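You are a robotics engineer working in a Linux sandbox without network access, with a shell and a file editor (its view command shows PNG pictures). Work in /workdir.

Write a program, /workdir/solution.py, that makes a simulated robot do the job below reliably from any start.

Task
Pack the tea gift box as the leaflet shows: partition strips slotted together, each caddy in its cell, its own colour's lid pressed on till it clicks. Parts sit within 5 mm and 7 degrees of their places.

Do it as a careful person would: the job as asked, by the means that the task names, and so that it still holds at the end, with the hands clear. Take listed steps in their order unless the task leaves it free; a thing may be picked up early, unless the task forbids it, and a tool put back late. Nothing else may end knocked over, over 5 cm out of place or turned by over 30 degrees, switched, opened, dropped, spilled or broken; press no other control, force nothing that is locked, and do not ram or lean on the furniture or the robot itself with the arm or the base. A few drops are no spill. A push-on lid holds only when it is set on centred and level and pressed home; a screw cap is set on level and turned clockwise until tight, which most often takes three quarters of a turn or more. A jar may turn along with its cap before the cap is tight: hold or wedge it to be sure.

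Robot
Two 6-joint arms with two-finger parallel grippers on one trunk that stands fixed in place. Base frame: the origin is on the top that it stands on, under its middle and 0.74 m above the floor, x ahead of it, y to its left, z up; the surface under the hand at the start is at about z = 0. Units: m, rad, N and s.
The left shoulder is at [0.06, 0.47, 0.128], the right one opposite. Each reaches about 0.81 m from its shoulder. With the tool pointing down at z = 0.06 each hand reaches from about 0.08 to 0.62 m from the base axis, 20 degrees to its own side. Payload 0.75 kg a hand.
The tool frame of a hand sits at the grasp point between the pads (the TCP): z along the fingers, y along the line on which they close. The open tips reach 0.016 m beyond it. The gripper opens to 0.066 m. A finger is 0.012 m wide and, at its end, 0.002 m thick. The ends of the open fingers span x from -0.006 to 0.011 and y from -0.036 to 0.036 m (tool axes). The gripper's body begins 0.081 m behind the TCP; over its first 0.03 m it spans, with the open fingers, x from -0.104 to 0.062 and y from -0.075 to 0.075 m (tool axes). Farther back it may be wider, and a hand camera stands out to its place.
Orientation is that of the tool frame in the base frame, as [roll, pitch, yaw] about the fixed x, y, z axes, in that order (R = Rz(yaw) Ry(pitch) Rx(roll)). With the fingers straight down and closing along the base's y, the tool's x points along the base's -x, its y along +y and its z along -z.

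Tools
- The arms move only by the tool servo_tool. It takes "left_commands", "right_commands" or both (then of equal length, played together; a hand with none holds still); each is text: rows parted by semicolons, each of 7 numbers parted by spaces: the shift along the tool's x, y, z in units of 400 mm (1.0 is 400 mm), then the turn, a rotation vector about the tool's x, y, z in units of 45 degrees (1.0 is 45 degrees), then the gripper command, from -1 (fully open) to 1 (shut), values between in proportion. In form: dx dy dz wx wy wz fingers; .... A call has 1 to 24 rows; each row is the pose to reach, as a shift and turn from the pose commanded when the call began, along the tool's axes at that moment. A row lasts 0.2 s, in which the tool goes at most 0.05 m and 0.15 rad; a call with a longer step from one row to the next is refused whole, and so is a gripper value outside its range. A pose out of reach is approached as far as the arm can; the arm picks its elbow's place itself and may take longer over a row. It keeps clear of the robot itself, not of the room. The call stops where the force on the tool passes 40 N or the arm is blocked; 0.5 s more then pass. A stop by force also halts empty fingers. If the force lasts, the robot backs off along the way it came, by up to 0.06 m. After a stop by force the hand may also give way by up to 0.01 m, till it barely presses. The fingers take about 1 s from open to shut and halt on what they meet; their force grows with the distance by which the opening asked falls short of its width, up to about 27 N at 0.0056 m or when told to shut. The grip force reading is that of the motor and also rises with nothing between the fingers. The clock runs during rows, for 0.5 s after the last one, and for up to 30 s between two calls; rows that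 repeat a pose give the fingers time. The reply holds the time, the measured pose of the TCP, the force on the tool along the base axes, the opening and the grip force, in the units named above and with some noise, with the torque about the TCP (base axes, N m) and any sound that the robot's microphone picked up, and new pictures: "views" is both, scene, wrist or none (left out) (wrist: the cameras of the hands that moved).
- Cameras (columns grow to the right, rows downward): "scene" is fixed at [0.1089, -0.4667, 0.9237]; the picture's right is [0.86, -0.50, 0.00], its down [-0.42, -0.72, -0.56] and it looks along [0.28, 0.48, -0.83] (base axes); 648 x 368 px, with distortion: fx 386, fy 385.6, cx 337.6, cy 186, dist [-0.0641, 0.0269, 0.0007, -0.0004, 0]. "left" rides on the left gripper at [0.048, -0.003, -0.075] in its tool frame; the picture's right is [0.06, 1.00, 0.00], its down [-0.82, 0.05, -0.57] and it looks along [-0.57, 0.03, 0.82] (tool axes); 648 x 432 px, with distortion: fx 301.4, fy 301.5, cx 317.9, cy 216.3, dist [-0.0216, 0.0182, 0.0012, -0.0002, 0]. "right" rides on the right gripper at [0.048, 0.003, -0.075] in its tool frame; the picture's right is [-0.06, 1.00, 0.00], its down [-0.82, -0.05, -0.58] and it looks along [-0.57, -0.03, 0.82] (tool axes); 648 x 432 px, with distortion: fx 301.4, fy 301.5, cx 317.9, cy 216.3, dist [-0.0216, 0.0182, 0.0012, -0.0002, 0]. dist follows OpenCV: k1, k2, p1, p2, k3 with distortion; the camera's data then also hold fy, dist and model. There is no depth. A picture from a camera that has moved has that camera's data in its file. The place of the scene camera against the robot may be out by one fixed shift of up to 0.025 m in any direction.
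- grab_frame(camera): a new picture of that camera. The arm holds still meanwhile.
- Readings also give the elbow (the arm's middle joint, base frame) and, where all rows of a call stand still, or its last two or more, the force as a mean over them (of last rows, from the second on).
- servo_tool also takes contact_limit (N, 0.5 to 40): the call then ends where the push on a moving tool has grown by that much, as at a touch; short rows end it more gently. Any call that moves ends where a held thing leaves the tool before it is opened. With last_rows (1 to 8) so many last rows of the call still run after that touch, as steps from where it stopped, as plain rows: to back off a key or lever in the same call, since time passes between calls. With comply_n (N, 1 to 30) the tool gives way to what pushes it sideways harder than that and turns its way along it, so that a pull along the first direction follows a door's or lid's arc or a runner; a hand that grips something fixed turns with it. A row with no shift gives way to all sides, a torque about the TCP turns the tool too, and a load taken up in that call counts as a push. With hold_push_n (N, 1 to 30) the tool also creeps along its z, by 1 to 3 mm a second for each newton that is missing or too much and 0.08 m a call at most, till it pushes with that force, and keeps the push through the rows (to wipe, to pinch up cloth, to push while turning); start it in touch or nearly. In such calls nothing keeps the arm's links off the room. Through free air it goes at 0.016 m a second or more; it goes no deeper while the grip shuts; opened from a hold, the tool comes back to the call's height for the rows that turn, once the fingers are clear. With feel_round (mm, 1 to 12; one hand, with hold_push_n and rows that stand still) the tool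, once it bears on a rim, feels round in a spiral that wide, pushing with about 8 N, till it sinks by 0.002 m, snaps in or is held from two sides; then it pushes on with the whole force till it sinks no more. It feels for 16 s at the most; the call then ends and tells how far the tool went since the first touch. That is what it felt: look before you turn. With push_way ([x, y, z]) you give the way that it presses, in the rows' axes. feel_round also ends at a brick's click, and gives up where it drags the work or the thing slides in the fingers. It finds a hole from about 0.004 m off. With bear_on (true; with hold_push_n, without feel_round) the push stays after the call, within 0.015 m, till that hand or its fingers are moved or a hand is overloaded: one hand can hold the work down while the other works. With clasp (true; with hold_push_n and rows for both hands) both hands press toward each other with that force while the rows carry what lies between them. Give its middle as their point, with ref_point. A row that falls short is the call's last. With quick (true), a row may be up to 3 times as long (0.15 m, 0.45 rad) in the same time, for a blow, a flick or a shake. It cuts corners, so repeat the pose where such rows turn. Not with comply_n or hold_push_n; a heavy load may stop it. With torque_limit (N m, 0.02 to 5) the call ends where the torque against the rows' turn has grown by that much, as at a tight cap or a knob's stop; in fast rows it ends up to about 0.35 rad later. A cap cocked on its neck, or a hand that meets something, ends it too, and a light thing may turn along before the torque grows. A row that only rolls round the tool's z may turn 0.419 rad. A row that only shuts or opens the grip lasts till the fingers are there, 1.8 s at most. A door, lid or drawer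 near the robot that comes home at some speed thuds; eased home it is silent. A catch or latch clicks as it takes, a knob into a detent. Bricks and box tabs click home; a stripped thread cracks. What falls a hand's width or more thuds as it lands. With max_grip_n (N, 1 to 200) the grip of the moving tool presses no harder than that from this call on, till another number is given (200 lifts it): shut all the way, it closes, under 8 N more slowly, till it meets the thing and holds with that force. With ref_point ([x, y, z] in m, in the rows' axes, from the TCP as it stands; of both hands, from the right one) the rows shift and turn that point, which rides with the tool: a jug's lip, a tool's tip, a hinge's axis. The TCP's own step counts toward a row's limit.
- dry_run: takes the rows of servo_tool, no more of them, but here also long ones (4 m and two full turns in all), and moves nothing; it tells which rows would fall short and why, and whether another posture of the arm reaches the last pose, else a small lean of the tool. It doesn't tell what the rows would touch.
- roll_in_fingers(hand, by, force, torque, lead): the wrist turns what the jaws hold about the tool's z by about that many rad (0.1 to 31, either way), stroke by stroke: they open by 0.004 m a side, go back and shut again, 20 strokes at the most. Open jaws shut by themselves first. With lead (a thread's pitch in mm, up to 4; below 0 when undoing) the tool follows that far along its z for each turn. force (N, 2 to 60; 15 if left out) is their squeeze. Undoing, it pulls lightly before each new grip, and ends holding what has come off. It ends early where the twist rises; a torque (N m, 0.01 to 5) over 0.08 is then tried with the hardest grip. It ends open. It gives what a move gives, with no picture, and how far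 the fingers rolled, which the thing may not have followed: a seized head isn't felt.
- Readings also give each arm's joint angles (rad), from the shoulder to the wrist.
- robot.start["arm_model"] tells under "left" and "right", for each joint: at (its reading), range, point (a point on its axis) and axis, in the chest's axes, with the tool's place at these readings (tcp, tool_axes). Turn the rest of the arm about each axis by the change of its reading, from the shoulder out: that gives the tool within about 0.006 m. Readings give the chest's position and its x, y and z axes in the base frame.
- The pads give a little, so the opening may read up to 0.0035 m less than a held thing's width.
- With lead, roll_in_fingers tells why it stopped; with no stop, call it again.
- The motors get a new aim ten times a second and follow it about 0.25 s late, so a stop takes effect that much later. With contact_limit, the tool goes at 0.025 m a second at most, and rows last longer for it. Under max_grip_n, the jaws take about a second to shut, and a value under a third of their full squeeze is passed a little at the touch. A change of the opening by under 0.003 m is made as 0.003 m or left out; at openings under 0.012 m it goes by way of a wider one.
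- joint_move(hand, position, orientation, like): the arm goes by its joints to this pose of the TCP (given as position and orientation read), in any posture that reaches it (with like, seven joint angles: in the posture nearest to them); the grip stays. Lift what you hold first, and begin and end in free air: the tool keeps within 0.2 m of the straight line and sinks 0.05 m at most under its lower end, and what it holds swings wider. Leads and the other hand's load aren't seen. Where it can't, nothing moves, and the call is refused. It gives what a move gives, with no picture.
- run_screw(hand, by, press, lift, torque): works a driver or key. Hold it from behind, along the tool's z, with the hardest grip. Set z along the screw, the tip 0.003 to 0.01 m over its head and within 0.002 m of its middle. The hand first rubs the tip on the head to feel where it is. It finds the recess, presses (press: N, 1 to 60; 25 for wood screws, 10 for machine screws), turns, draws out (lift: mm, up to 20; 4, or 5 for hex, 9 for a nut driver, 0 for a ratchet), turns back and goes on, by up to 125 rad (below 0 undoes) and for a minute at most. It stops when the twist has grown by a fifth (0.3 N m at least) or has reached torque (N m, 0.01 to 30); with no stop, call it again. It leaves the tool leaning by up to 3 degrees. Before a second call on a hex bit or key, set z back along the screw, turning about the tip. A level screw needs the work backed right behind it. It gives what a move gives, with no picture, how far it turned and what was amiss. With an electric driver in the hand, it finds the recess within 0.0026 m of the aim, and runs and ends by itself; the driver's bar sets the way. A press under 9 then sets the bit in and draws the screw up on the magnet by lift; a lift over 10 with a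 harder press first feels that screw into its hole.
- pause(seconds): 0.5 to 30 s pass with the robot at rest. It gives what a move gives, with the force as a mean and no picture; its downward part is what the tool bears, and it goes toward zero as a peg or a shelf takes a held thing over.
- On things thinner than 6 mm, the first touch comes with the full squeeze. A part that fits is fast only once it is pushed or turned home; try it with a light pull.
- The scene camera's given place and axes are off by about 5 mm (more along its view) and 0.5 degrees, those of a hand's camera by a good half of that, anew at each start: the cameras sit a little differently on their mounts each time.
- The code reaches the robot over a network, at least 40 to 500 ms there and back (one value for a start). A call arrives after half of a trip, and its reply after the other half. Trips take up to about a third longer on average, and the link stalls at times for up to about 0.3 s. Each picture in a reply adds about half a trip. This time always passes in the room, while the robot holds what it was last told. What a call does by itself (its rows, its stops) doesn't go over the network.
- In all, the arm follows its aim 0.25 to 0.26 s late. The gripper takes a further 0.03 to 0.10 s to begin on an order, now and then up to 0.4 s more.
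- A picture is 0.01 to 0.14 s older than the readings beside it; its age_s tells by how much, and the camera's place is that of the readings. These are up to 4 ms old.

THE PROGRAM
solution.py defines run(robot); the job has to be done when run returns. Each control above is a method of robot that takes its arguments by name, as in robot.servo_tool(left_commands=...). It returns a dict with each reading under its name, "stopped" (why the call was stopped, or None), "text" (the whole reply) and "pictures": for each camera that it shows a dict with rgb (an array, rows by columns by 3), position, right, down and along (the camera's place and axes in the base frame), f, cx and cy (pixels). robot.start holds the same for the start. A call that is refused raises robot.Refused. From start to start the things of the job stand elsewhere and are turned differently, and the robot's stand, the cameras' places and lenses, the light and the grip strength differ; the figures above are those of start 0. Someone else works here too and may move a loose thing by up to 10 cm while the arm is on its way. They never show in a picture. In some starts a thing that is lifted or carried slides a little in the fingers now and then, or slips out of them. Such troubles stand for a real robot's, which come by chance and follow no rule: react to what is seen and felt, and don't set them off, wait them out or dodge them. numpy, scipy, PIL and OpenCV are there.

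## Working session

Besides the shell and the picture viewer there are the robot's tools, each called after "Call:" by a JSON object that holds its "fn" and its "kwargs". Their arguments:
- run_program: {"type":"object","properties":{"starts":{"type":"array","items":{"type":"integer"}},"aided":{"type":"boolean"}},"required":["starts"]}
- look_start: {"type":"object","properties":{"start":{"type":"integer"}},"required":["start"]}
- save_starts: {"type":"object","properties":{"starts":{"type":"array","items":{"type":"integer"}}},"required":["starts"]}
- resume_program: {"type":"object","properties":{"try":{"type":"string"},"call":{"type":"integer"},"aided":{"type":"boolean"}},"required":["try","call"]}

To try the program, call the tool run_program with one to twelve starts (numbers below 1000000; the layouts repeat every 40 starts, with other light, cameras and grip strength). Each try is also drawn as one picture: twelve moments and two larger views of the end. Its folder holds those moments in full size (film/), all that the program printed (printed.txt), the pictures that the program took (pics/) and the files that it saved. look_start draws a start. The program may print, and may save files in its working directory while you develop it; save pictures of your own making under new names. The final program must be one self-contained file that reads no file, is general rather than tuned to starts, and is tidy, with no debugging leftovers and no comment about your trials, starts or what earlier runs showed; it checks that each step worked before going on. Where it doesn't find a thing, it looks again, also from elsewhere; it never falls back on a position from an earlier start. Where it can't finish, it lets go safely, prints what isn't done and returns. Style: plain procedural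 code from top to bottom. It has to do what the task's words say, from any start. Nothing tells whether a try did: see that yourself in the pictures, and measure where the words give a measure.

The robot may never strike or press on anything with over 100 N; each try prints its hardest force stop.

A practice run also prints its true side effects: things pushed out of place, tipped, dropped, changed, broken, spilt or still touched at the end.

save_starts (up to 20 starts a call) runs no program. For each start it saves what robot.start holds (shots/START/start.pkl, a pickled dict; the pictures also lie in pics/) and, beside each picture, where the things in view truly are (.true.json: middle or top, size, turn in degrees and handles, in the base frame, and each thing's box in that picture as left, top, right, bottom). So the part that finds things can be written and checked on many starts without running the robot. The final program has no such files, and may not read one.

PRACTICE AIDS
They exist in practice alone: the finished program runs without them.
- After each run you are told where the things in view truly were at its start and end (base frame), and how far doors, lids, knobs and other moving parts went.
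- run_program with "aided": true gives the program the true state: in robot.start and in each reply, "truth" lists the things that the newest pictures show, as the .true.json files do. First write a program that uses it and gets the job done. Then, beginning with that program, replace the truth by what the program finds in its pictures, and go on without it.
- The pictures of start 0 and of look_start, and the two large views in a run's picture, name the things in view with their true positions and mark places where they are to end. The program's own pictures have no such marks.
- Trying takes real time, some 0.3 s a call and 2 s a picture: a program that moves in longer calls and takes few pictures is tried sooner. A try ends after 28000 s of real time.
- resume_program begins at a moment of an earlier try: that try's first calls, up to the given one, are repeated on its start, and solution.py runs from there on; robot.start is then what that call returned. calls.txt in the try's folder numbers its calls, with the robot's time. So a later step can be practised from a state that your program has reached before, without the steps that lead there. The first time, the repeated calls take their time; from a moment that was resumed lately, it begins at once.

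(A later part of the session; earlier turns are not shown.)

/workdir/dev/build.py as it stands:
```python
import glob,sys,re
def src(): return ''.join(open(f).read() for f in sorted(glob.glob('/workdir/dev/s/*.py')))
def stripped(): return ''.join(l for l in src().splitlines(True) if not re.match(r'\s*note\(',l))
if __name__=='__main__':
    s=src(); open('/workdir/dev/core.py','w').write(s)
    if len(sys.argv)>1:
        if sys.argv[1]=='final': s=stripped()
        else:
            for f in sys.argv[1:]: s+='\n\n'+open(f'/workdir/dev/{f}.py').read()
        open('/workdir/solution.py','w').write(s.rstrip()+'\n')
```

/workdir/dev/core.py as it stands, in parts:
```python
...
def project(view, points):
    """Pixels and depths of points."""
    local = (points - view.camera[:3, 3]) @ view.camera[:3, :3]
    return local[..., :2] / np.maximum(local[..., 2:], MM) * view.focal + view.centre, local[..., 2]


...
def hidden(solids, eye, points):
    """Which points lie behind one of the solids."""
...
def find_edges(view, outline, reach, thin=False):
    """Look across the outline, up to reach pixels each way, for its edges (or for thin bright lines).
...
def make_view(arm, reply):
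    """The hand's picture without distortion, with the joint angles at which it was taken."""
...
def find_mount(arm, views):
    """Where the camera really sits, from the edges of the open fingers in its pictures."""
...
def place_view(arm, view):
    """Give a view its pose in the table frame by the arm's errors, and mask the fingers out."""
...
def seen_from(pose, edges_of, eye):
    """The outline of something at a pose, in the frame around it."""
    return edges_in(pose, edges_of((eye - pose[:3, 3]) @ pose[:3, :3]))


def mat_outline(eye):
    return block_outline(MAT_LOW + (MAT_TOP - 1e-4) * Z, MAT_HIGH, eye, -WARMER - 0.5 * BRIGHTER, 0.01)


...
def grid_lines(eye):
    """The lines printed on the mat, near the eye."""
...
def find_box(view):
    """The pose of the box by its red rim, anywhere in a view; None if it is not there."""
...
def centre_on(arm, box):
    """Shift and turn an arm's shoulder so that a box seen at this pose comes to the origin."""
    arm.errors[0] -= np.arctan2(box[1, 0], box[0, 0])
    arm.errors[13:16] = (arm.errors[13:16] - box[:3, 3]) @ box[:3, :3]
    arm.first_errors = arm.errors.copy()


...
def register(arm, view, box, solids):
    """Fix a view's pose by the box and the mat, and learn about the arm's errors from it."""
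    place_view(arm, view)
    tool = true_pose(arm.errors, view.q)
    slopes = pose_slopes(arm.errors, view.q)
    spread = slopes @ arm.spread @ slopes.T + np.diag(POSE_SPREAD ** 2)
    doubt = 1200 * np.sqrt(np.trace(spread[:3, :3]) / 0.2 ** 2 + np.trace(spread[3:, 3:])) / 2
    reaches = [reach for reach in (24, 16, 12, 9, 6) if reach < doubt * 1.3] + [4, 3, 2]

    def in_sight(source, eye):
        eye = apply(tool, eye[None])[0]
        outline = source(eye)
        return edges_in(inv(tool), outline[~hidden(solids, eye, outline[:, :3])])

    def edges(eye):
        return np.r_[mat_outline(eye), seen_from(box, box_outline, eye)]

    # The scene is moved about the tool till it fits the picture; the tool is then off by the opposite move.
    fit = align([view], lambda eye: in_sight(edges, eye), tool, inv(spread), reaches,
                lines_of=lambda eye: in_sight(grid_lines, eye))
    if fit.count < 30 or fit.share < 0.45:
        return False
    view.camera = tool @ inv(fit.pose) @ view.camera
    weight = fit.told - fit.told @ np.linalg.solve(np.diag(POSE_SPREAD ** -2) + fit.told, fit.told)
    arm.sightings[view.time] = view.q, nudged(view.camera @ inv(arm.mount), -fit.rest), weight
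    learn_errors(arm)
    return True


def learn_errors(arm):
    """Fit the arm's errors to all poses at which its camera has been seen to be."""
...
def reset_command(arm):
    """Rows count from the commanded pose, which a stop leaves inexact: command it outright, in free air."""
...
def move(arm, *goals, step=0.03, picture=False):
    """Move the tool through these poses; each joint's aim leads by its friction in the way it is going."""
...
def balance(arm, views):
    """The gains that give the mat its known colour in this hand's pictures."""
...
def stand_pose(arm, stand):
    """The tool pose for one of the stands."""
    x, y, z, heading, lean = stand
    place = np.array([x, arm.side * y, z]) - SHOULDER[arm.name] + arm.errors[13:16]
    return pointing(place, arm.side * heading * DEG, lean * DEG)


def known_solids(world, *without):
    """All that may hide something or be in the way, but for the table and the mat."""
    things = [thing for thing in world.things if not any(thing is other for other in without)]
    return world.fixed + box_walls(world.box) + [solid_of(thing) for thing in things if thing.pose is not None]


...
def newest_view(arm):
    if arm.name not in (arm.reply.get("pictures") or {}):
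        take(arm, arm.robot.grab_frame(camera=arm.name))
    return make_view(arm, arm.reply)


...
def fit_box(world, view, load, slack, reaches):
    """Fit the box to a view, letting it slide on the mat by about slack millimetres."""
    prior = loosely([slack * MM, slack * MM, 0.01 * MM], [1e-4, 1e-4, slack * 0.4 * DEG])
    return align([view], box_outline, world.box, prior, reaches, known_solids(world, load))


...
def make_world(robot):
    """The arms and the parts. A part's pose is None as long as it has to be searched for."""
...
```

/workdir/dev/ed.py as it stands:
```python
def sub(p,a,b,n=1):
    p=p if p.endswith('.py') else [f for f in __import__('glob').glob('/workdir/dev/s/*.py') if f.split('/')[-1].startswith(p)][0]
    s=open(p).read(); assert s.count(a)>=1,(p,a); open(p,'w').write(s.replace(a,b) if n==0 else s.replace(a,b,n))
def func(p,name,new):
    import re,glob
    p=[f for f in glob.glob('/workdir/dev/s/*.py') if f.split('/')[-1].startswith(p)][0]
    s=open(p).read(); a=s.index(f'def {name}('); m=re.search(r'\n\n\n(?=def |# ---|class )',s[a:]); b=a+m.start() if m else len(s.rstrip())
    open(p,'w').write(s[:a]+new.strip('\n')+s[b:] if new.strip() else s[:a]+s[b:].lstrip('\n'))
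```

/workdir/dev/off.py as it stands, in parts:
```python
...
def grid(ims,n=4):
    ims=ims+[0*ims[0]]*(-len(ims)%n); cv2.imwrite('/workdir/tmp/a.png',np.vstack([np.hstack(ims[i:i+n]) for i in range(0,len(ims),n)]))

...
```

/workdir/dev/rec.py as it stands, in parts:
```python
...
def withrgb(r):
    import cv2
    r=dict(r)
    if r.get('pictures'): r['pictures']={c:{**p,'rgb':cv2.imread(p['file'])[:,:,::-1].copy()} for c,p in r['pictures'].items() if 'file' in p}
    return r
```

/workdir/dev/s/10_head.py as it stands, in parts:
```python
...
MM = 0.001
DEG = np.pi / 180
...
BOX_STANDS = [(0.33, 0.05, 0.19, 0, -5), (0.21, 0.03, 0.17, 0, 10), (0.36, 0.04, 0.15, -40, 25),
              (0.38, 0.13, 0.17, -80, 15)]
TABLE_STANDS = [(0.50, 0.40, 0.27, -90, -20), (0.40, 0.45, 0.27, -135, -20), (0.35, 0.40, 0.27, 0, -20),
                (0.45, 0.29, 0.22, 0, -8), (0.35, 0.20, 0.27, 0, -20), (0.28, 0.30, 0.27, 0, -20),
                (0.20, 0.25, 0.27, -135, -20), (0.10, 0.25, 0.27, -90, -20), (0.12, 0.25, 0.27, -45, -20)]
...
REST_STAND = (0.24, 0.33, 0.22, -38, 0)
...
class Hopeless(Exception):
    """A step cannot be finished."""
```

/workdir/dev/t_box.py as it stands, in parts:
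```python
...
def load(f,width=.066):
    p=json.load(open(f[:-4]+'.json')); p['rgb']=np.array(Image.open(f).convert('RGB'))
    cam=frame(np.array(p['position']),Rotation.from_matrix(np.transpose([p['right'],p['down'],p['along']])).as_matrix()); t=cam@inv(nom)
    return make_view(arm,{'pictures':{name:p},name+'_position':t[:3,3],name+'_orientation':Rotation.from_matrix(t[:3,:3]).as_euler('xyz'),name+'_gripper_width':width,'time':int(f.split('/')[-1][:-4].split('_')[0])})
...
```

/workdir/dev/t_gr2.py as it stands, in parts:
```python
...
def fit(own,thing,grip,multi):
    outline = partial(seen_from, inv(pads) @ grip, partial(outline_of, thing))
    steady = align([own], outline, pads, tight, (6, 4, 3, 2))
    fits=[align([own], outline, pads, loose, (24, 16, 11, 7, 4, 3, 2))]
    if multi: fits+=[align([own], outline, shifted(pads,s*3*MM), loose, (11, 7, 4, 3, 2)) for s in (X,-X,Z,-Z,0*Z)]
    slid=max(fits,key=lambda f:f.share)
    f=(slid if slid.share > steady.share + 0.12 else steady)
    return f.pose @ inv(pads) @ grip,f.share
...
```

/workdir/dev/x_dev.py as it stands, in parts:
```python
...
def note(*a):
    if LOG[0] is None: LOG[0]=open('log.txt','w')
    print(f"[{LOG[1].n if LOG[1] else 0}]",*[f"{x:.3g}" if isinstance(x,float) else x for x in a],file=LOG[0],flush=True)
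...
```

```bash
cd /workdir/dev; grep -n "FIN\|TROUBLE" ../runs/042_start4006/log.txt | uniq -f2 | cut -c1-80 | head -40; echo; sed -n '/STEP 0/,$p' ../runs/042_start4032/log.txt | grep -v " look \| GRIP " | cut -c1-150 | head -130
```

```text
204:[301] FIN [-1.1 -1.6 -0.7]
205:[301] TROUBLE it does not sit right
206:[301] FIN [-1.1 -1.6 -0.7]
226:[324] FIN [-1.  -0.8 -0. ]
257:[356] FIN [-1.  -1.1 -0.6]
287:[391] FIN [-0.7 -2.8 -0.8]
288:[391] TROUBLE it does not sit right
289:[391] FIN [-0.7 -2.8 -0.8]
309:[416] FIN [0.1 2.2 0.2]
310:[416] TROUBLE it does not sit right
311:[416] FIN [0.1 2.2 0.2]
331:[441] FIN [ 1.4 -0.5  0.3]
362:[487] FIN [-0.7 -0.7 -0.5]
499:[660] FIN [-0.1 -0.  -0.6]
522:[683] FIN [ 0.7 -0.7  0.2]
555:[714] FIN [-0.2  0.1 -0.5]
586:[747] FIN [-2.2  0.6 -0.6]
587:[747] TROUBLE it does not sit right
588:[747] FIN [-2.2  0.6 -0.6]
608:[768] FIN [-0.  -0.5 -0. ]

[32] STEP 0 long strip card t 83.4 cpu 20
[32] plan long strip card right (94,-26,58 h91 l15 r-3) (-0,-26,62 h90 l15 r0)
[33] box 98 0.571 [ 0.1 -0.  -0.1]
[33] sight [0.2 0.  0.6] 0 0 0.594 [3.5 0.  0.2 0.  0.  0. ]
[34] box 44 0.341 [ 0.1 -0.  -0.2]
[34] sight [0.1 0.  0. ] 0 0 0.517 [-0.5 -0.  -0.   0.   0.   0. ]
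[36] hover 1 [ 0.4 -0.2  1.  -0.1 -0.1 -0.2] [-0.8 -0.4  0.7 -0.1 -0.  -0. ]
[38] down [-0.3  0.3 -0.6  0.   0.   0. ] 4.9 [-0.5 -0.  -0.8]
[39] width 0.0029 30.9
[42] droop 0 1 0.38564518
[42] box 90 0.722 [ 0. -0.  0.]
[46] hover 3 [-0.1  0.2  1.   0.  -0.2 -0.1] [ 1.3  0.4  2.5  0.3 -0.4 -0. ]
[50] down [ 0.5 -0.2  0.2 -0.   0.  -0.3] 4.1 [ 0.8 -0.4 -0.5]
[53] box 227 0.604 [ 0.  -0.   0.2]
[53] sight [-0.3 -0.2  0.1] 0 0 0.637 [0.5 0.  0.  0.  0.  0. ]
[53] STEP 1 short strip card t 132 cpu 20.7
[53] plan short strip card right (-90,-20,57 h90 l0 r0) (-19,-0,62 h0 l0 r-0)
[54] box 118 0.89 [0.  0.  0.3]
[54] sight [-0.2  0.  -0.3] 0 0 0.594 [ 2. -0. -0.  0.  0.  0.]
[55] box 72 0.861 [-0.   0.   0.4]
[55] sight [ 0.3 -0.  -0.2] 0 0 0.505 [-1.5  0.   0.   0.   0.   0. ]
[57] hover 1 [ 0.4 -0.1  0.4  0.1  0.2  0.4] [ 0.2 -0.1 -1.   0.2  0.1  0.2]
[59] down [-0.1 -0.4  0.2 -0.3  0.1 -0.2] 3.9 [ 0.5 -1.3 -1.3]
[60] width 0.0029 30.8
[63] droop 6 0 0.3544086
[63] box 181 0.597 [-0.  -0.   0.4]
[65] hover 1 [-0.4 -0.3 -0.9 -0.1  0.1  0. ] [-0.9 -1.4 -1.8 -0.1  0.2  0.1]
[66] down [ -0.7  -0.  -45.7  -0.6   0.2   0. ] 13.6 [-1.3 -1.4 -4.8]
[66] JAM 45.7
[68] droop 5.75 -0.5 0.31374624
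[68] box 179 0.609 [-0.  -0.2  0.4]
[70] hover 1 [-0.   0.4  1.1  0.2  0.   0. ] [-0.6  0.  -0.1  0.   0.1  0.2]
[71] down [ -1.1   0.1 -45.7  -0.2   0.2   0. ] 12.1 [-1.4  0.1 -3.1]
[71] JAM 45.7
[73] droop 5.5 -0.5 0.2993569
[73] box 180 0.606 [ 0.  -0.   0.4]
[78] hover 4 [ 0.2  0.6  0.7  0.2 -0.   0.1] [-0.   0.9  2.5  0.2  0.   0.1]
[80] down [ -1.9  -0.6 -45.7  -0.5   0.4   0.2] 12.8 [-1.7  0.1 -3.5]
[80] JAM 45.7
[82] droop 5.5 -0.5 0.2987901
[82] box 179 0.603 [0.  0.2 0.4]
[85] hover 2 [-0.5  0.1 -0.3 -0.1  0.2 -0.2] [-1.5  0.3 -0.1 -0.1  0.3 -0.1]
[86] down [ -1.1  -0.2 -45.7  -0.2   0.3   0.4] 11.4 [-2.3  0.1 -3.1]
[86] JAM 45.7
[88] droop 5.5 -0.5 0.33968785
[88] box 181 0.591 [0.  0.2 0.4]
[90] hover 1 [-0.1  0.1  1.3  0.1 -0.2  0.1] [-0.1 -1.3 -0.   0.2 -0.   0.1]
[91] down [ -0.3   0.5 -45.5  -0.5   0.2   0.2] 13.9 [-0.3 -0.9 -3. ]
[91] JAM 45.5
[93] droop 5.5 -0.5 0.29664832
[93] box 179 0.615 [0.  0.5 0.4]
[95] hover 1 [-0.  -0.2 -0.4 -0.1 -0.  -0.1] [-0.1 -0.3 -1.1 -0.3  0.  -0.1]
[97] down [ -0.6  -0.7 -45.4  -0.2   0.7   0.1] 14.7 [-1.  -0.8 -7.1]
[97] JAM 45.4
[98] TROUBLE it does not go in
[101] droop 5.25 -0.5 0.29923174
[101] box 44 0.886 [0.  0.5 0.5]
[103] hover 1 [-0.2  0.1 -0.1  0.2  0.2  0.1] [ 1.2 -1.2 -0.3 -0.   0.   0.1]
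[107] down [-0.4  0.2 -0.6 -0.2 -0.   0.1] 13.6 [ 0.3 -0.8 -5.7]
[112] box 219 0.854 [0.1 0.6 0.3]
[113] box 244 0.795 [0.2 0.6 0.4]
[115] SLID [ 0.5 14.7  0.3] 0.658 0.963
[115] box 205 0.971 [ 0.6 15.4  0.5]
[115] plan short strip card right (-89,26,57 h90 l0 r0) (-26,15,62 h-179 l-0 r0)
[116] box 103 0.971 [ 0.6 15.1  0.4]
[116] sight [ 0.2  0.1 -0.2] 0 0 0.63 [ 2. -0. -0.  0.  0.  0.]
[117] box 55 0.836 [ 0.6 14.9  0.3]
[117] sight [ 0.3  0.  -0.4] 0 0 0.575 [0. 0. 0. 0. 0. 0.]
[120] hover 2 [ 0.6  0.1  1.8  0.1 -0.2  0. ] [ 0.4 -0.1  1.7  0.2 -0.1  0.1]
[123] down [-0.4 -0.  -1.2  0.   0.1  0.3] 5.6 [ 0.1 -0.9 -0.6]
[124] width 0.0032 30.6
[127] droop -3 -0.5 0.3425484
[127] box 143 0.65 [ 0.6 14.9  0.4]
[133] hover 5 [ 0.1  0.3  1.3  0.2 -0.1  0.4] [-1.1  0.6  0.2  0.1  0.   0.2]
[139] down [ -4.8   0.  -24.8  -0.9   0.7   0.3] 20.8 [-3.7  0.1 -9. ]
[139] JAM 24.8
[141] droop -0.75 -1 0.3427627
[141] box 141 0.695 [ 0.6 14.8  0.4]
[146] hover 4 [-0.2 -0.6 -0.4 -0.2 -0.  -0. ] [ 0.9  0.7  1.4  0.3 -0.2 -0. ]
[149] down [ -1.6  -1.6 -25.4  -0.7   0.7   0.1] 18 [-2.2 -0.7 -3.5]
[149] JAM 25.4
[151] droop -2 -1 0.33886448
[151] box 140 0.657 [ 0.5 14.8  0.4]
[159] hover 7 [-1.3 -0.2  0.4  0.2  0.1  0.2] [-0.5  0.4  0.2  0.2  0.1  0.3]
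[163] down [ -0.2  -2.  -25.4  -0.5   0.6  -0.1] 20 [-2.3 -1.2 -4. ]
[163] JAM 25.4
[165] droop -2 -1 0.37467548
[165] box 140 0.664 [ 0.5 15.1  0.4]
[171] hover 5 [-0.5 -0.3 -0.5 -0.   0.2  0. ] [-1.1 -0.4 -0.7 -0.   0.2  0.2]
[174] down [ -0.4  -1.2 -25.2  -0.6   0.6   0.3] 15 [-0.5 -1.5 -4.2]
[174] JAM 25.2
[176] droop -2 -1 0.36073983
[176] box 140 0.714 [ 0.5 15.3  0.4]
[179] hover 2 [-0.3  0.2 -2.  -0.1 -0.1  0. ] [-0.  -0.  -1.1 -0.  -0.   0. ]
[182] down [ -1.4  -0.6 -24.8  -0.6   0.6   0.1] 17.8 [-1.5 -0.  -3.7]
[182] JAM 24.8
[184] droop -2 -1 0.33334506
[184] box 139 0.59 [ 0.5 15.4  0.4]
[190] hover 5 [ 0.3  0.5 -0.4  0.2  0.1 -0. ] [-0.3 -0.8 -1.8 -0.1  0.1  0. ]
[193] down [ -0.5  -1.  -25.3  -0.5   0.7   0.2] 18.7 [-0.9 -1.5 -4.1]
[193] JAM 25.3
[194] TROUBLE it does not go in
[197] droop -2 -1 0.37491244
[197] box 46 0.63 [ 0.4 15.4  0.4]
[199] hover 1 [ 0.4 -0.4  1.6  0.1 -0.1 -0. ] [ 0.4 -1.4  0.4 -0.  -0.1 -0.1]
[204] down [-0.3 -1.6 -9.2 -0.5  0.1 -0. ] 23.2 [ 2. -4. -9.]
[209] box 234 0.987 [ 0.3 17.2  0.4]
[210] box 273 0.938 [ 0.3 17.1  0.4]
[212] box 204 0.956 [ 0.3 17.2  0.5]
[212] plan short strip card right (-88,23,58 h90 l15 r1) (24,17,62 h0 l15 r-0)
[213] box 111 1 [ 0.3 17.   0.5]
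[213] sight [0.1 0.  0.1] 0 0 0.715 [ 3.5 -0.  -0.1  0.   0.   0. ]
[214] box 60 1 [ 0.2 17.1  0.5]
[214] sight [ 0.6 -0.1 -0.1] 0 0 0.691 [0. 0. 0. 0. 0. 0.]
[216] hover 1 [ 0.1 -0.4  0.9  0.1 -0.   0.1] [-0.6 -0.9  0.1  0.1  0.1  0.1]
[218] down [ 0.4 -0.2 -0.7 -0.1 -0.  -0.2] 4.7 [ 0.2 -0.9 -0.5]
[219] width 0 23.4
[219] TROUBLE the fingers missed it
[221] plan short strip card left (-84,23,58 h-90 l25 r-1) (-24,17,62 h1 l25 r-0)
[223] box 133 0.774 [ 0.2 17.1  0.4]
[223] sight [0.4 0.2 0.2] 0 0 0.364 [ 0.5 -0.  -0.   0.   0.   0. ]
[224] box 47 1 [ 0.1 17.1  0.3]
[224] sight [ 0.1  0.2 -0.1] 0 0 0.24 [0. 0. 0. 0. 0. 0.]
[226] hover 1 [-0.3  0.  -0.5  0.1  0.1  0. ] [-0.5  0.  -1.6  0.1  0.1  0. ]
[228] down [ 0.7  0.7  0.7  0.  -0.1  0.1] 4.8 [-0.   0.5 -0. ]
[229] width 0 24
[229] TROUBLE the fingers missed it
[231] plan short strip card right (-84,-25,58 h-90 l15 r-1) (24,17,62 h0 l15 r-0)
[233] box 94 0.904 [ 0.1 17.1  0.3]
[233] sight [-0.3  0.1 -0.1] 0 0 0.223 [ 3. -0. -0.  0.  0.  0.]
```

View /workdir/runs/042_start4032/film.png

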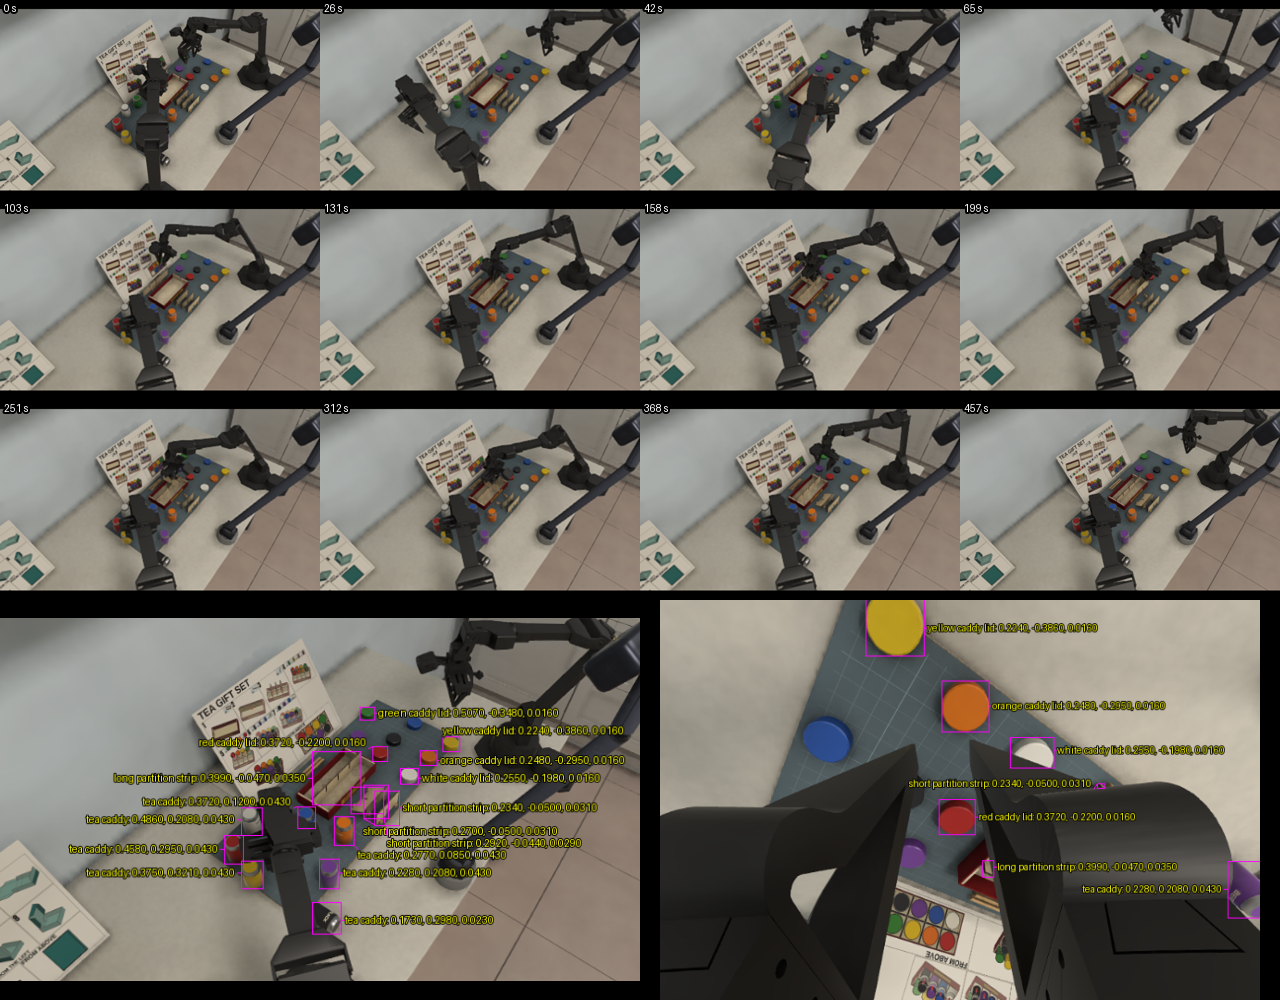

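```bash
cd /workdir/dev; sed -n '1,/STEP 0/p' ../runs/042_start4032/log.txt | cut -c1-200; echo; sed -n '1,/STEP 1/p' ../runs/038_start4032/log.txt | grep -v GRIP| cut -c1-150
cat > t_o.py <<'EOF'
from off import *
def scene(v,w,z=1.3):
    eye=v.camera[:3,3]; o=np.r_[mat_outline(eye),seen_from(w.box,box_outline,eye)]; S=known_solids(w); o=o[~hidden(S,eye,o[:,:3])]
    im=cv2.resize(np.uint8(np.clip(v.image,0,255))[:,:,::-1],None,fx=z,fy=z,interpolation=cv2.INTER_CUBIC)
    g=grid_lines(eye); g=g[~hidden(S,eye,g[:,:3])]
    for oo,thin in ((o,False),(g,True)):
        pts,n,miss,st=find_edges(v,oo,2,thin); px=project(v,pts)[0]
        for p,m,s in zip(px,miss,st): cv2.circle(im,tuple(np.int32((p+.5)*z)),1 if thin else 2,(0,255,0) if s>5 and abs(m)<1.2 else (0,0,255),-1)
    return im
if __name__=='__main__':
    d='/workdir/runs/042_start4032'; L=rec.load(d); w,_=pickle.load(open(d+'/w00.pkl','rb')); ims=[]
    ks=[k for k in range(len(L)) if k and L[k][2].get('pictures')]; print(ks[:32])
    for k in (ks[0],ks[1],ks[13],ks[14]):
        r=rec.withrgb(L[k][2]); arm=[a for a in w.arms if a.name in r['pictures']][0]; v=make_view(arm,r); place_view(arm,v); ims.append(scene(v,w))
    grid(ims,2)
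    for a in w.arms: print(a.errors[:13]/DEG,a.errors[13:19]/MM,len(a.sightings))
    w,_=pickle.load(open('/workdir/runs/038_start4032/w00.pkl','rb'))
    for a in w.arms: print(a.errors[:13]/DEG,a.errors[13:19]/MM,len(a.sightings))
EOF
python t_o.py
```

```text
[18] mount left 0.969 18
[18] calibrated left 13
[32] mount right 0.958 17
[32] calibrated right 13
[32] leaflet 0.65 redorayelgrewhiblupurbla 0.00925
[32] found [('cred', 1.14), ('corange', 0.65), ('cyellow', 0.97), ('cgreen', 0.48), ('cwhite', 0.7), ('cblue', 0.63), ('cpurple', 0.65), ('cblack', 0.9), ('lred', 0.49), ('lorange', 0.45), ('lyellow',
[32] STEP 0 long strip card t 83.4 cpu 20

[18] mount left 0.969 19
[18] calibrated left 13
[32] mount right 0.958 16
[32] calibrated right 13
[32] leaflet 0.82 redorayelgrewhiblupurbla -0.00075
[32] found [('cred', 1.06), ('corange', 0.93), ('cyellow', 0.97), ('cgreen', 0.65), ('cwhite', 0.82), ('cblue', 0.8), ('cpurple', 0.67), ('cblack', 0.
[32] STEP 0 long strip card t 83.2 cpu 17.8
[32] plan long strip card right (95,-26,57 h91 l15 r-2) (-0,-26,62 h90 l15 r0)
[33] look True [ 0.1  0.1 -0.1  0.  -0.1 -0.1]
[33] box 98 0.551 [-0.  -0.   0.1]
[33] sight [ 0.1  0.1 -0.1] 0 0 0.595 [2.5 0.  0.1 0.  0.  0. ]
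[34] look True [ 0.1  0.1  0.3  0.  -0.  -0.1]
[34] box 44 0.318 [0. 0. 0.]
[34] sight [0.1 0.1 0.3] 0 0 0.543 [0. 0. 0. 0. 0. 0.]
[37] hover 2 [ 0.3 -0.2  0.6  0.1 -0.2 -0.2] [ 0.5 -1.   1.9  0.2 -0.3 -0.1]
[40] down [ 0.5  0.3 -0.1  0.1 -0.2  0.6] 3.8 [ 1.3 -1.1  0. ]
[41] width 0.0029 31.1
[44] droop -0.5 0.5 0.4721997
[44] look True [ 0.2 -0.   0.1 -0.  -0.1  0. ]
[44] box 91 0.725 [ 0. -0. -0.]
[46] hover 1 [ 0.  -0.1  0.7 -0.  -0.2  0.3] [ 1.  -0.  -0.8 -0.2  0.2 -0.1]
[49] down [ 0.4  1.1  0.8 -0.   0.   0. ] 3.5 [-0.   0.6 -0.4]
[52] look True [ 0.2 -0.1 -0.2  0.  -0.  -0. ]
[52] box 227 0.789 [0.  0.3 0. ]
[52] sight [ 0.2 -0.1 -0.2] 0 0 0.618 [0. 0. 0. 0. 0. 0.]
[52] STEP 1 short strip card t 130 cpu 18.5
[5, 6, 7, 8, 9, 10, 11, 12, 13, 14, 15, 16, 17, 19, 20, 21, 22, 23, 24, 25, 26, 27, 28, 29, 30, 31, 33, 34, 42, 53, 54, 55]
[-0.62  0.03  0.19  1.61  0.99  0.24 -0.    0.    0.01 -0.21  0.05  0.55 -0.16] [-335.32  517.92  127.78    0.75   -0.23   -0.68] 13
[-0.09  1.38 -1.49 -1.69 -0.77  0.94 -2.21  0.89  0.24 -0.8   0.96 -0.68  0.17] [-351.71 -406.21  129.66    0.55    1.46   -0.15] 13
[-0.58  0.07  0.16  1.6   1.02  0.28  0.05 -0.01 -0.23 -0.29  0.08  0.53  0.06] [-335.48  517.9   127.81    0.84   -0.11   -0.82] 13
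[ 0.39  0.2  -0.52 -1.23 -0.6   1.5  -0.05  0.3  -0.05 -0.04  0.    0.04  0.28] [-344.3  -419.72  127.37    0.54    0.7    -0.55] 13
```

View /workdir/tmp/a.png

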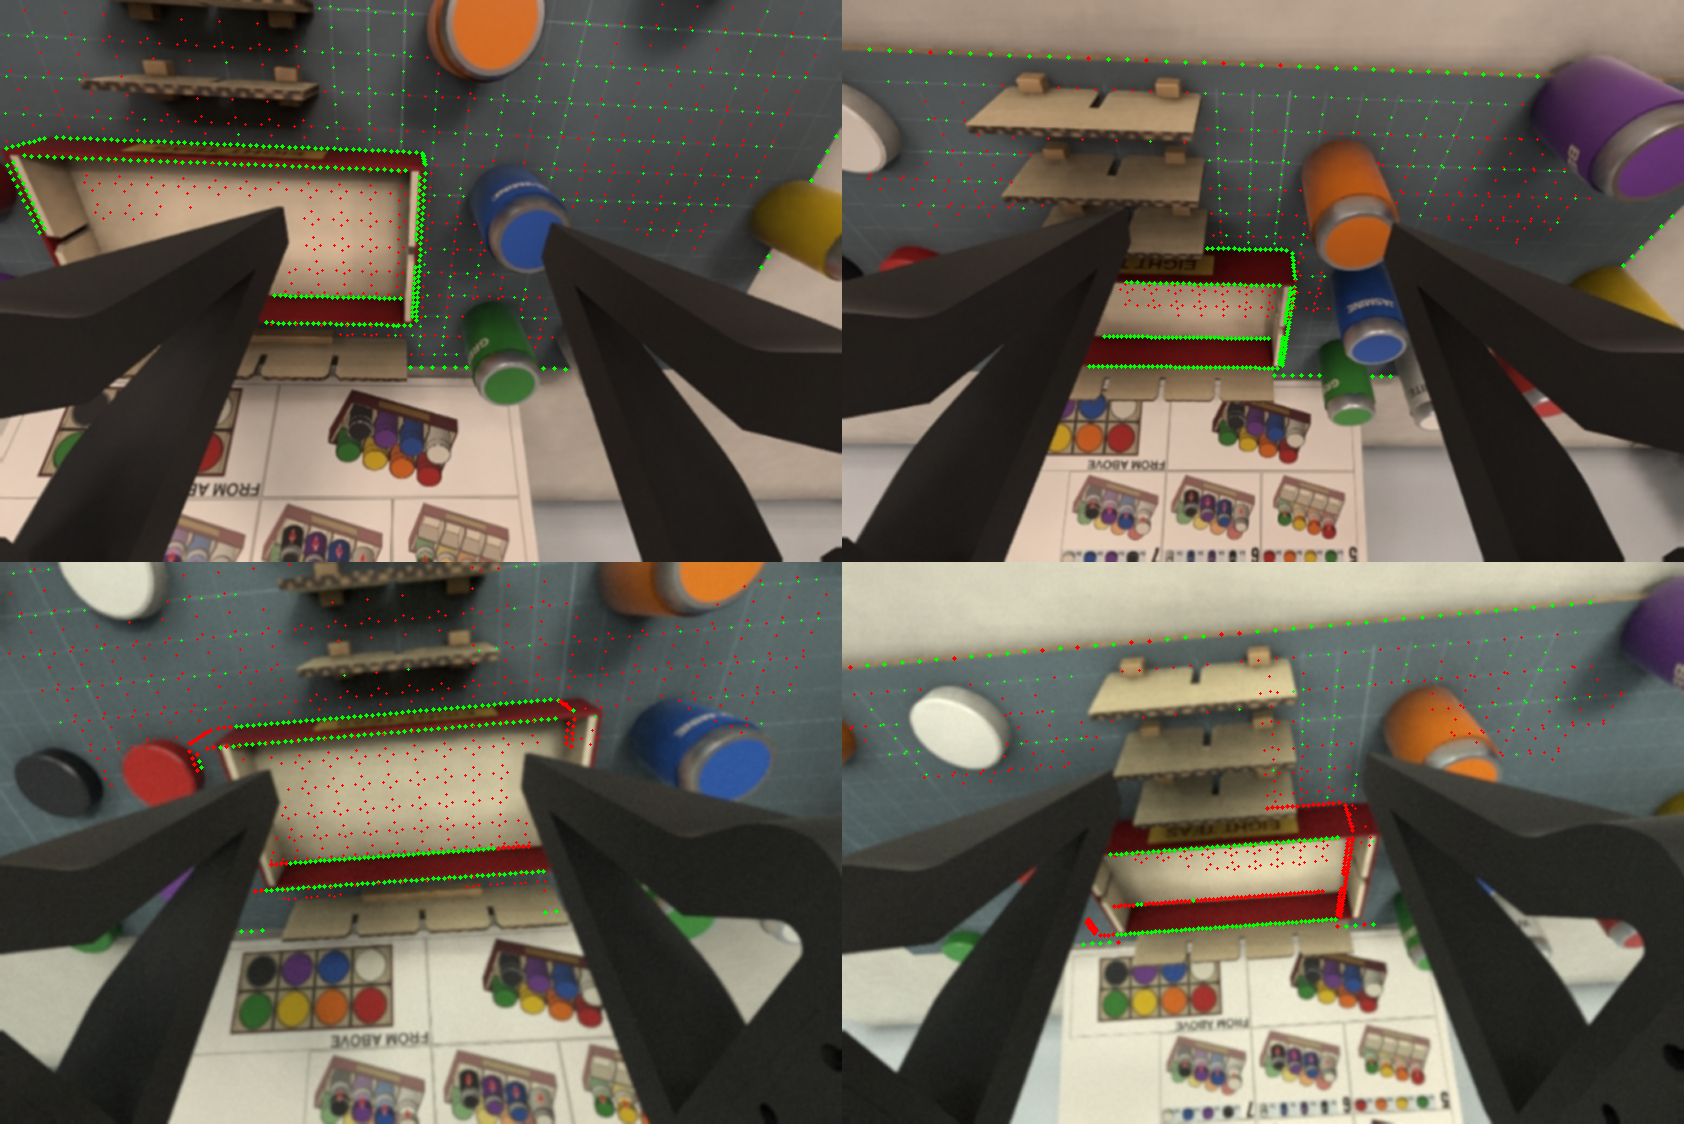

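```bash
cd /workdir/dev; cat > t_c1.py <<'EOF'
from t_o import *
import copy
class R: pass
def fresh(d,name,L=None):
    L=L or rec.load(d); rb=R(); rb.start=L[0][2]; w=make_world(rb); arm=[a for a in w.arms if a.name==name][0]
    V=[make_view(arm,rec.withrgb(r)) for _,_,r in L[1:34] if name in (r.get('pictures') or {})][:13]
    return w,arm,V
if __name__=='__main__':
    ims=[]
    for d in ('042_start4032','038_start4032'):
        w,arm,V=fresh('/workdir/runs/'+d,'right'); find_mount(arm,V)
        for v in V[:4]:
            place_view(arm,v); b=find_box(v); print('box',None if b is None else (b[:2,3]/MM,np.arctan2(b[1,0],b[0,0])/DEG))
        centre_on(arm,find_box(V[0])); place_view(arm,V[0]); ims.append(scene(V[0],w))
        for i,v in enumerate([V[0]]+V[:6]):
            ok=register(arm,v,w.box,known_solids(w)); f=fit_box(w,v,None,0.1,(2,)); print(ok,arm.errors[13:16]/MM,f.count,round(f.share,2))
            if not i: ims.append(scene(v,w))
    grid(ims,2)
EOF
python t_c1.py
```

```text
box (array([ 20., -78.]), np.float64(0.0))
box (array([  0., -70.]), np.float64(2.0))
box (array([ 14., -56.]), np.float64(-2.0))
box (array([ 20., -50.]), np.float64(0.0))
True [-347.91 -397.76  127.87] 247 0.83
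True [-347.89 -397.71  127.87] 247 0.83
True [-352.11 -401.17  128.43] 235 0.58
True [-353.76 -400.2   128.66] 178 0.68
True [-352.59 -401.01  128.98] 242 0.76
True [-352.99 -407.52  131.56] 162 0.72
True [-353.96 -405.32  131.09] 105 0.79
box (array([ 20., -50.]), np.float64(0.0))
box (array([  0., -72.]), np.float64(2.0))
box (array([ 14., -58.]), np.float64(-2.0))
box (array([ 20., -50.]), np.float64(0.0))
True [-345.68 -414.61  127.96] 249 0.98
True [-345.67 -414.62  127.96] 249 0.98
True [-342.34 -419.58  128.74] 242 0.92
True [-346.82 -417.05  128.25] 195 1.0
True [-345.23 -418.7   129.06] 262 0.9
True [-345.02 -417.77  127.52] 167 0.86
True [-344.81 -418.69  127.49] 110 0.73
```

View /workdir/tmp/a.png

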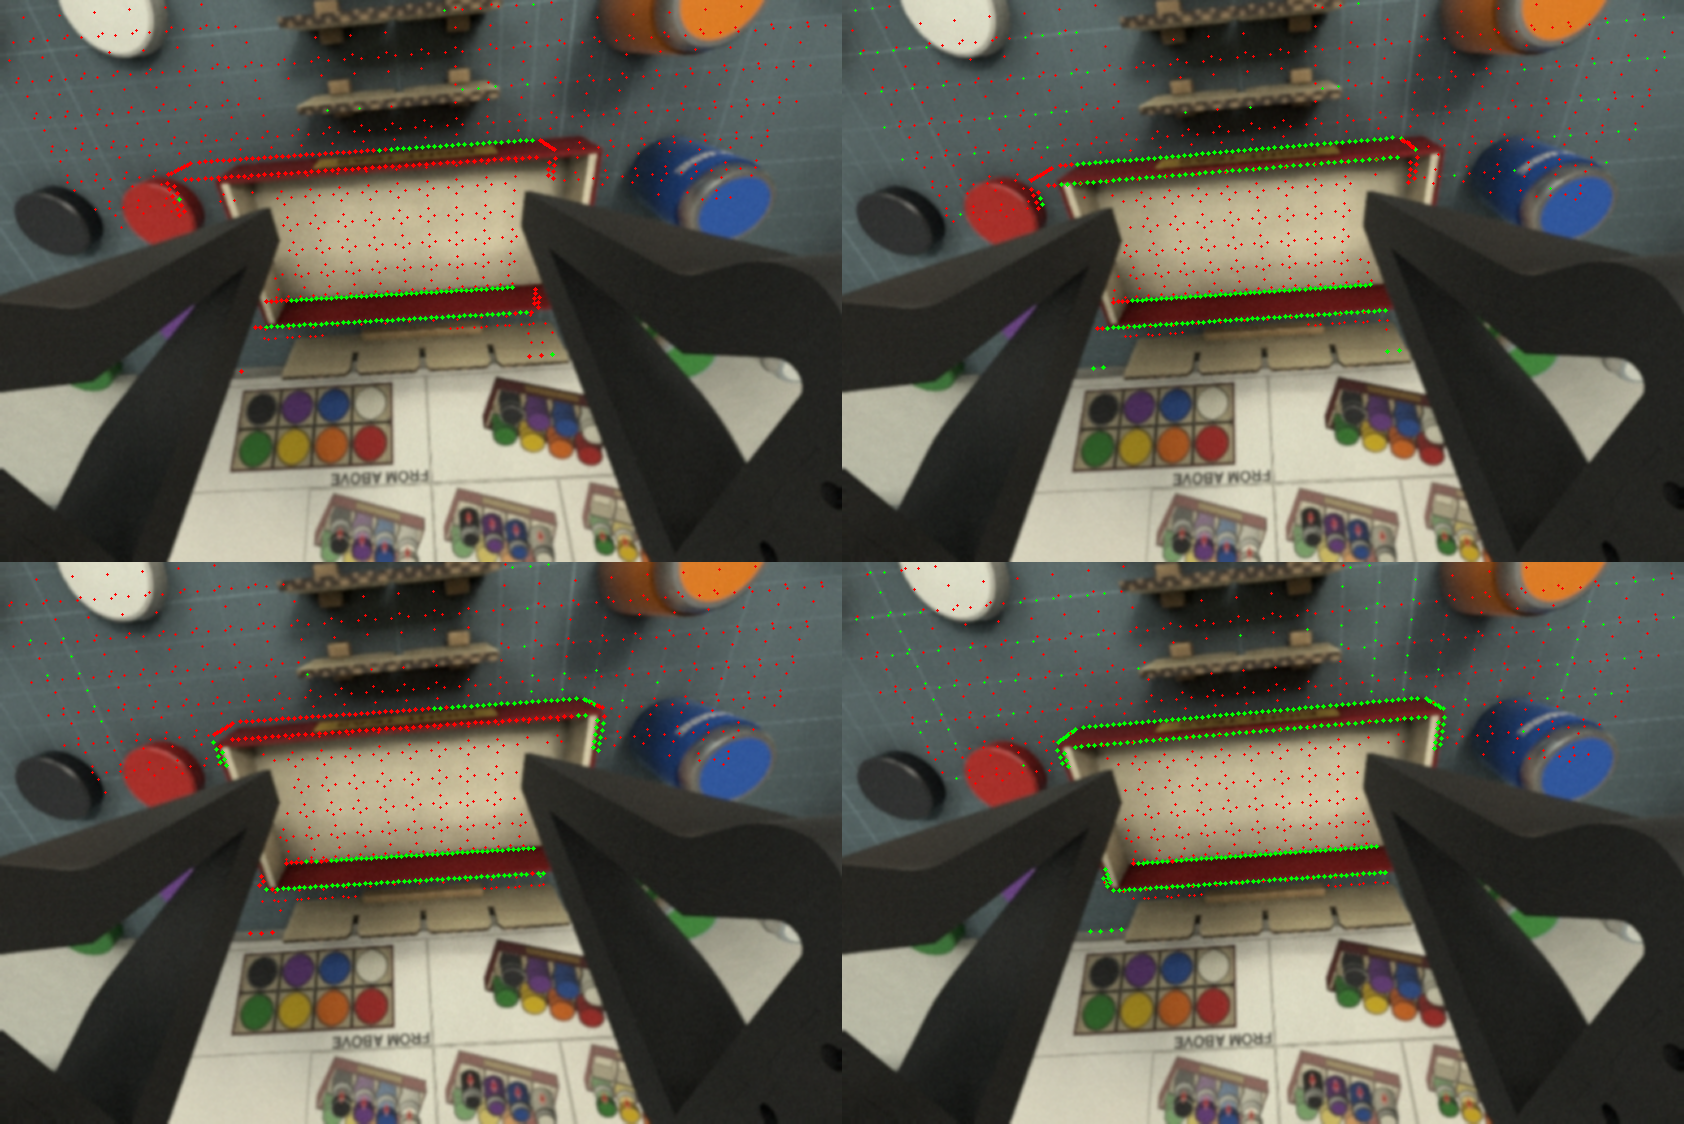

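```bash
cd /workdir/dev; python - <<'EOF'
from ed import *
sub('40','''    """Fix a view's pose by the box and the mat, and learn about the arm's errors from it."""''','''    """Fix a view's pose by the box and the mat, and learn about the arm's errors. Gives how many edge points fit."""''')
sub('40','''    if fit.count < 30 or fit.share < 0.45:
        return False''','''    if fit.count < 30 or fit.share < 0.45:
        return 0''')
sub('40','''    learn_errors(arm)
    return True''','''    learn_errors(arm)
    return fit.count * fit.share''')
func('40','centre_on','''
def centred_on(arm, box):
    """A copy of an arm, its shoulder shifted and turned so that a box seen at this pose comes to the origin."""
    errors = arm.errors.copy()
    errors[0] -= np.arctan2(box[1, 0], box[0, 0])
    errors[13:16] = (errors[13:16] - box[:3, 3]) @ box[:3, :3]
    return Record(**{**vars(arm), "errors": errors, "first_errors": errors, "sightings": {}})
''')
func('80','calibrate','''
def find_errors(world, arm, views):
    """Learn an arm's errors from its views. A red part may pass for the box's end, so several views get to lead."""
    guesses, solids = [], known_solids(world)
    for first in views:
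        place_view(arm, first)
        box = find_box(first) if len(guesses) < len(BOX_STANDS) else None
        if box is not None:
            guess = centred_on(arm, box)
            register(guess, first, world.box, solids)
            guesses.append((sum(register(guess, view, world.box, solids) for view in views), guess))
    note("guesses", [(int(count), *np.round(guess.errors[13:15] / MM).tolist()) for count, guess in guesses])
    if not guesses:
        raise Hopeless("the box was not found")
    vars(arm).update(vars(max(guesses, key=lambda pair: pair[0])[1]))
    for view in views:
        register(arm, view, world.box, solids)
    if len(arm.sightings) < 4:
        raise Hopeless(f"the {arm.name} hand could not tell where it is")


def calibrate(world, arm):
    """Take an arm's pictures of the whole table and learn its errors from them. Gives the views."""
    views = []
    for stand in BOX_STANDS + TABLE_STANDS:
        move(arm, stand_pose(arm, stand), step=0.04, picture=True)
        views.append(newest_view(arm))
        reset_command(arm)
    move(arm, stand_pose(arm, REST_STAND))
    find_mount(arm, views)
    find_errors(world, arm, views)
    balance(arm, views)
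    note("calibrated", arm.name, len(arm.sightings))
    return views
''')
EOF
grep -n "errors\[.*\] *[-+]\?= " s/*.py; python build.py
cat > t_c2.py <<'EOF'
from t_c1 import *
import os,time
ds=sorted(glob.glob('/workdir/runs/02[678]_start*')+glob.glob('/workdir/runs/03[18]_start*')+glob.glob('/workdir/runs/042_start*'))
out=[]
core.note=lambda *a: out.append(a)
for d in ds[int(sys.argv[1])::2]:
    if not os.path.exists(d+'/w00.pkl'): continue
    L=rec.load(d); w0,_=pickle.load(open(d+'/w00.pkl','rb'))
    for name,a0 in zip(('left','right'),w0.arms):
        w,arm,V=fresh(d,name,L)
        if len(V)<13: continue
        arm.nominal_mount,arm.mount=a0.nominal_mount,a0.mount; t=time.process_time()
        find_errors(w,arm,V); G=np.array(out[-1][1]); best=G[np.argmax(G[:,0])]
        off_=norm(G[:,1:]-best[1:],axis=1)>4; dd=norm((arm.errors-a0.errors)[13:15])/MM
        print(d[-14:],name,len(G),'t',round(time.process_time()-t,1),'vs old',round(dd,1),'spread',round(G[~off_,0].min()/best[0],2),'WRONG' if off_.any() else '',G[off_,0]/best[0] if off_.any() else '',G[off_,1:]-best[1:] if off_.any() else '',flush=True)
EOF
export OMP_NUM_THREADS=1 OPENBLAS_NUM_THREADS=1; (python t_c2.py 0 > ../tmp/c0.txt 2>&1 & python t_c2.py 1 > ../tmp/c1.txt 2>&1; wait); cat ../tmp/c0.txt ../tmp/c1.txt | wc -l; cat ../tmp/c0.txt ../tmp/c1.txt | awk '/WRONG/ || $8>1.5 || $10<0.93 || $3<4 || /Error/' ; head -3 ../tmp/c0.txt
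```

```text
s/40_calib.py:140:    errors[0] -= np.arctan2(box[1, 0], box[0, 0])
s/40_calib.py:141:    errors[13:16] = (errors[13:16] - box[:3, 3]) @ box[:3, :3]
93
ns/027_start37 right 4 t 3.5 vs old 0.0 spread 1.0 WRONG [0.1] [[-55.   3.]]
/028_start1006 left 4 t 3.4 vs old 0.0 spread 0.99 WRONG [0.03] [[55. 68.]]
/031_start2003 right 4 t 4.1 vs old 0.0 spread 1.0 WRONG [0.16 0.04] [[ 15. -34.]
 [123. -85.]]
ns/026_start20 right 4 t 3.6 vs old 0.0 spread 1.0 WRONG [0.58] [[ 2. 79.]]
ns/027_start31 left 4 t 3.7 vs old 0.0 spread 1.0 WRONG [0.03] [[60. 47.]]
/028_start1019 right 4 t 3.6 vs old 0.0 spread 1.0 WRONG [0.14] [[-60.   1.]]
/031_start2012 right 4 t 3.8 vs old 0.0 spread 0.43   
/042_start4032 right 4 t 3.4 vs old 15.6 spread 1.0 WRONG [0.72] [[-8. 14.]]
ns/026_start14 left 4 t 3.5 vs old 0.0 spread 1.0   
ns/026_start14 right 4 t 3.4 vs old 0.0 spread 1.0   
ns/026_start16 left 4 t 3.4 vs old 0.0 spread 1.0   
```

```bash
cd /workdir/dev; python build.py final; python lint.py; cp /workdir/solution.py final_043.py; md5sum final_043.py; rm -f ../tmp/lids.pkl
```

```text
unused top ['run']
attr unused set()
775cdea078ff8121ba075860e04e154b  final_043.py
```

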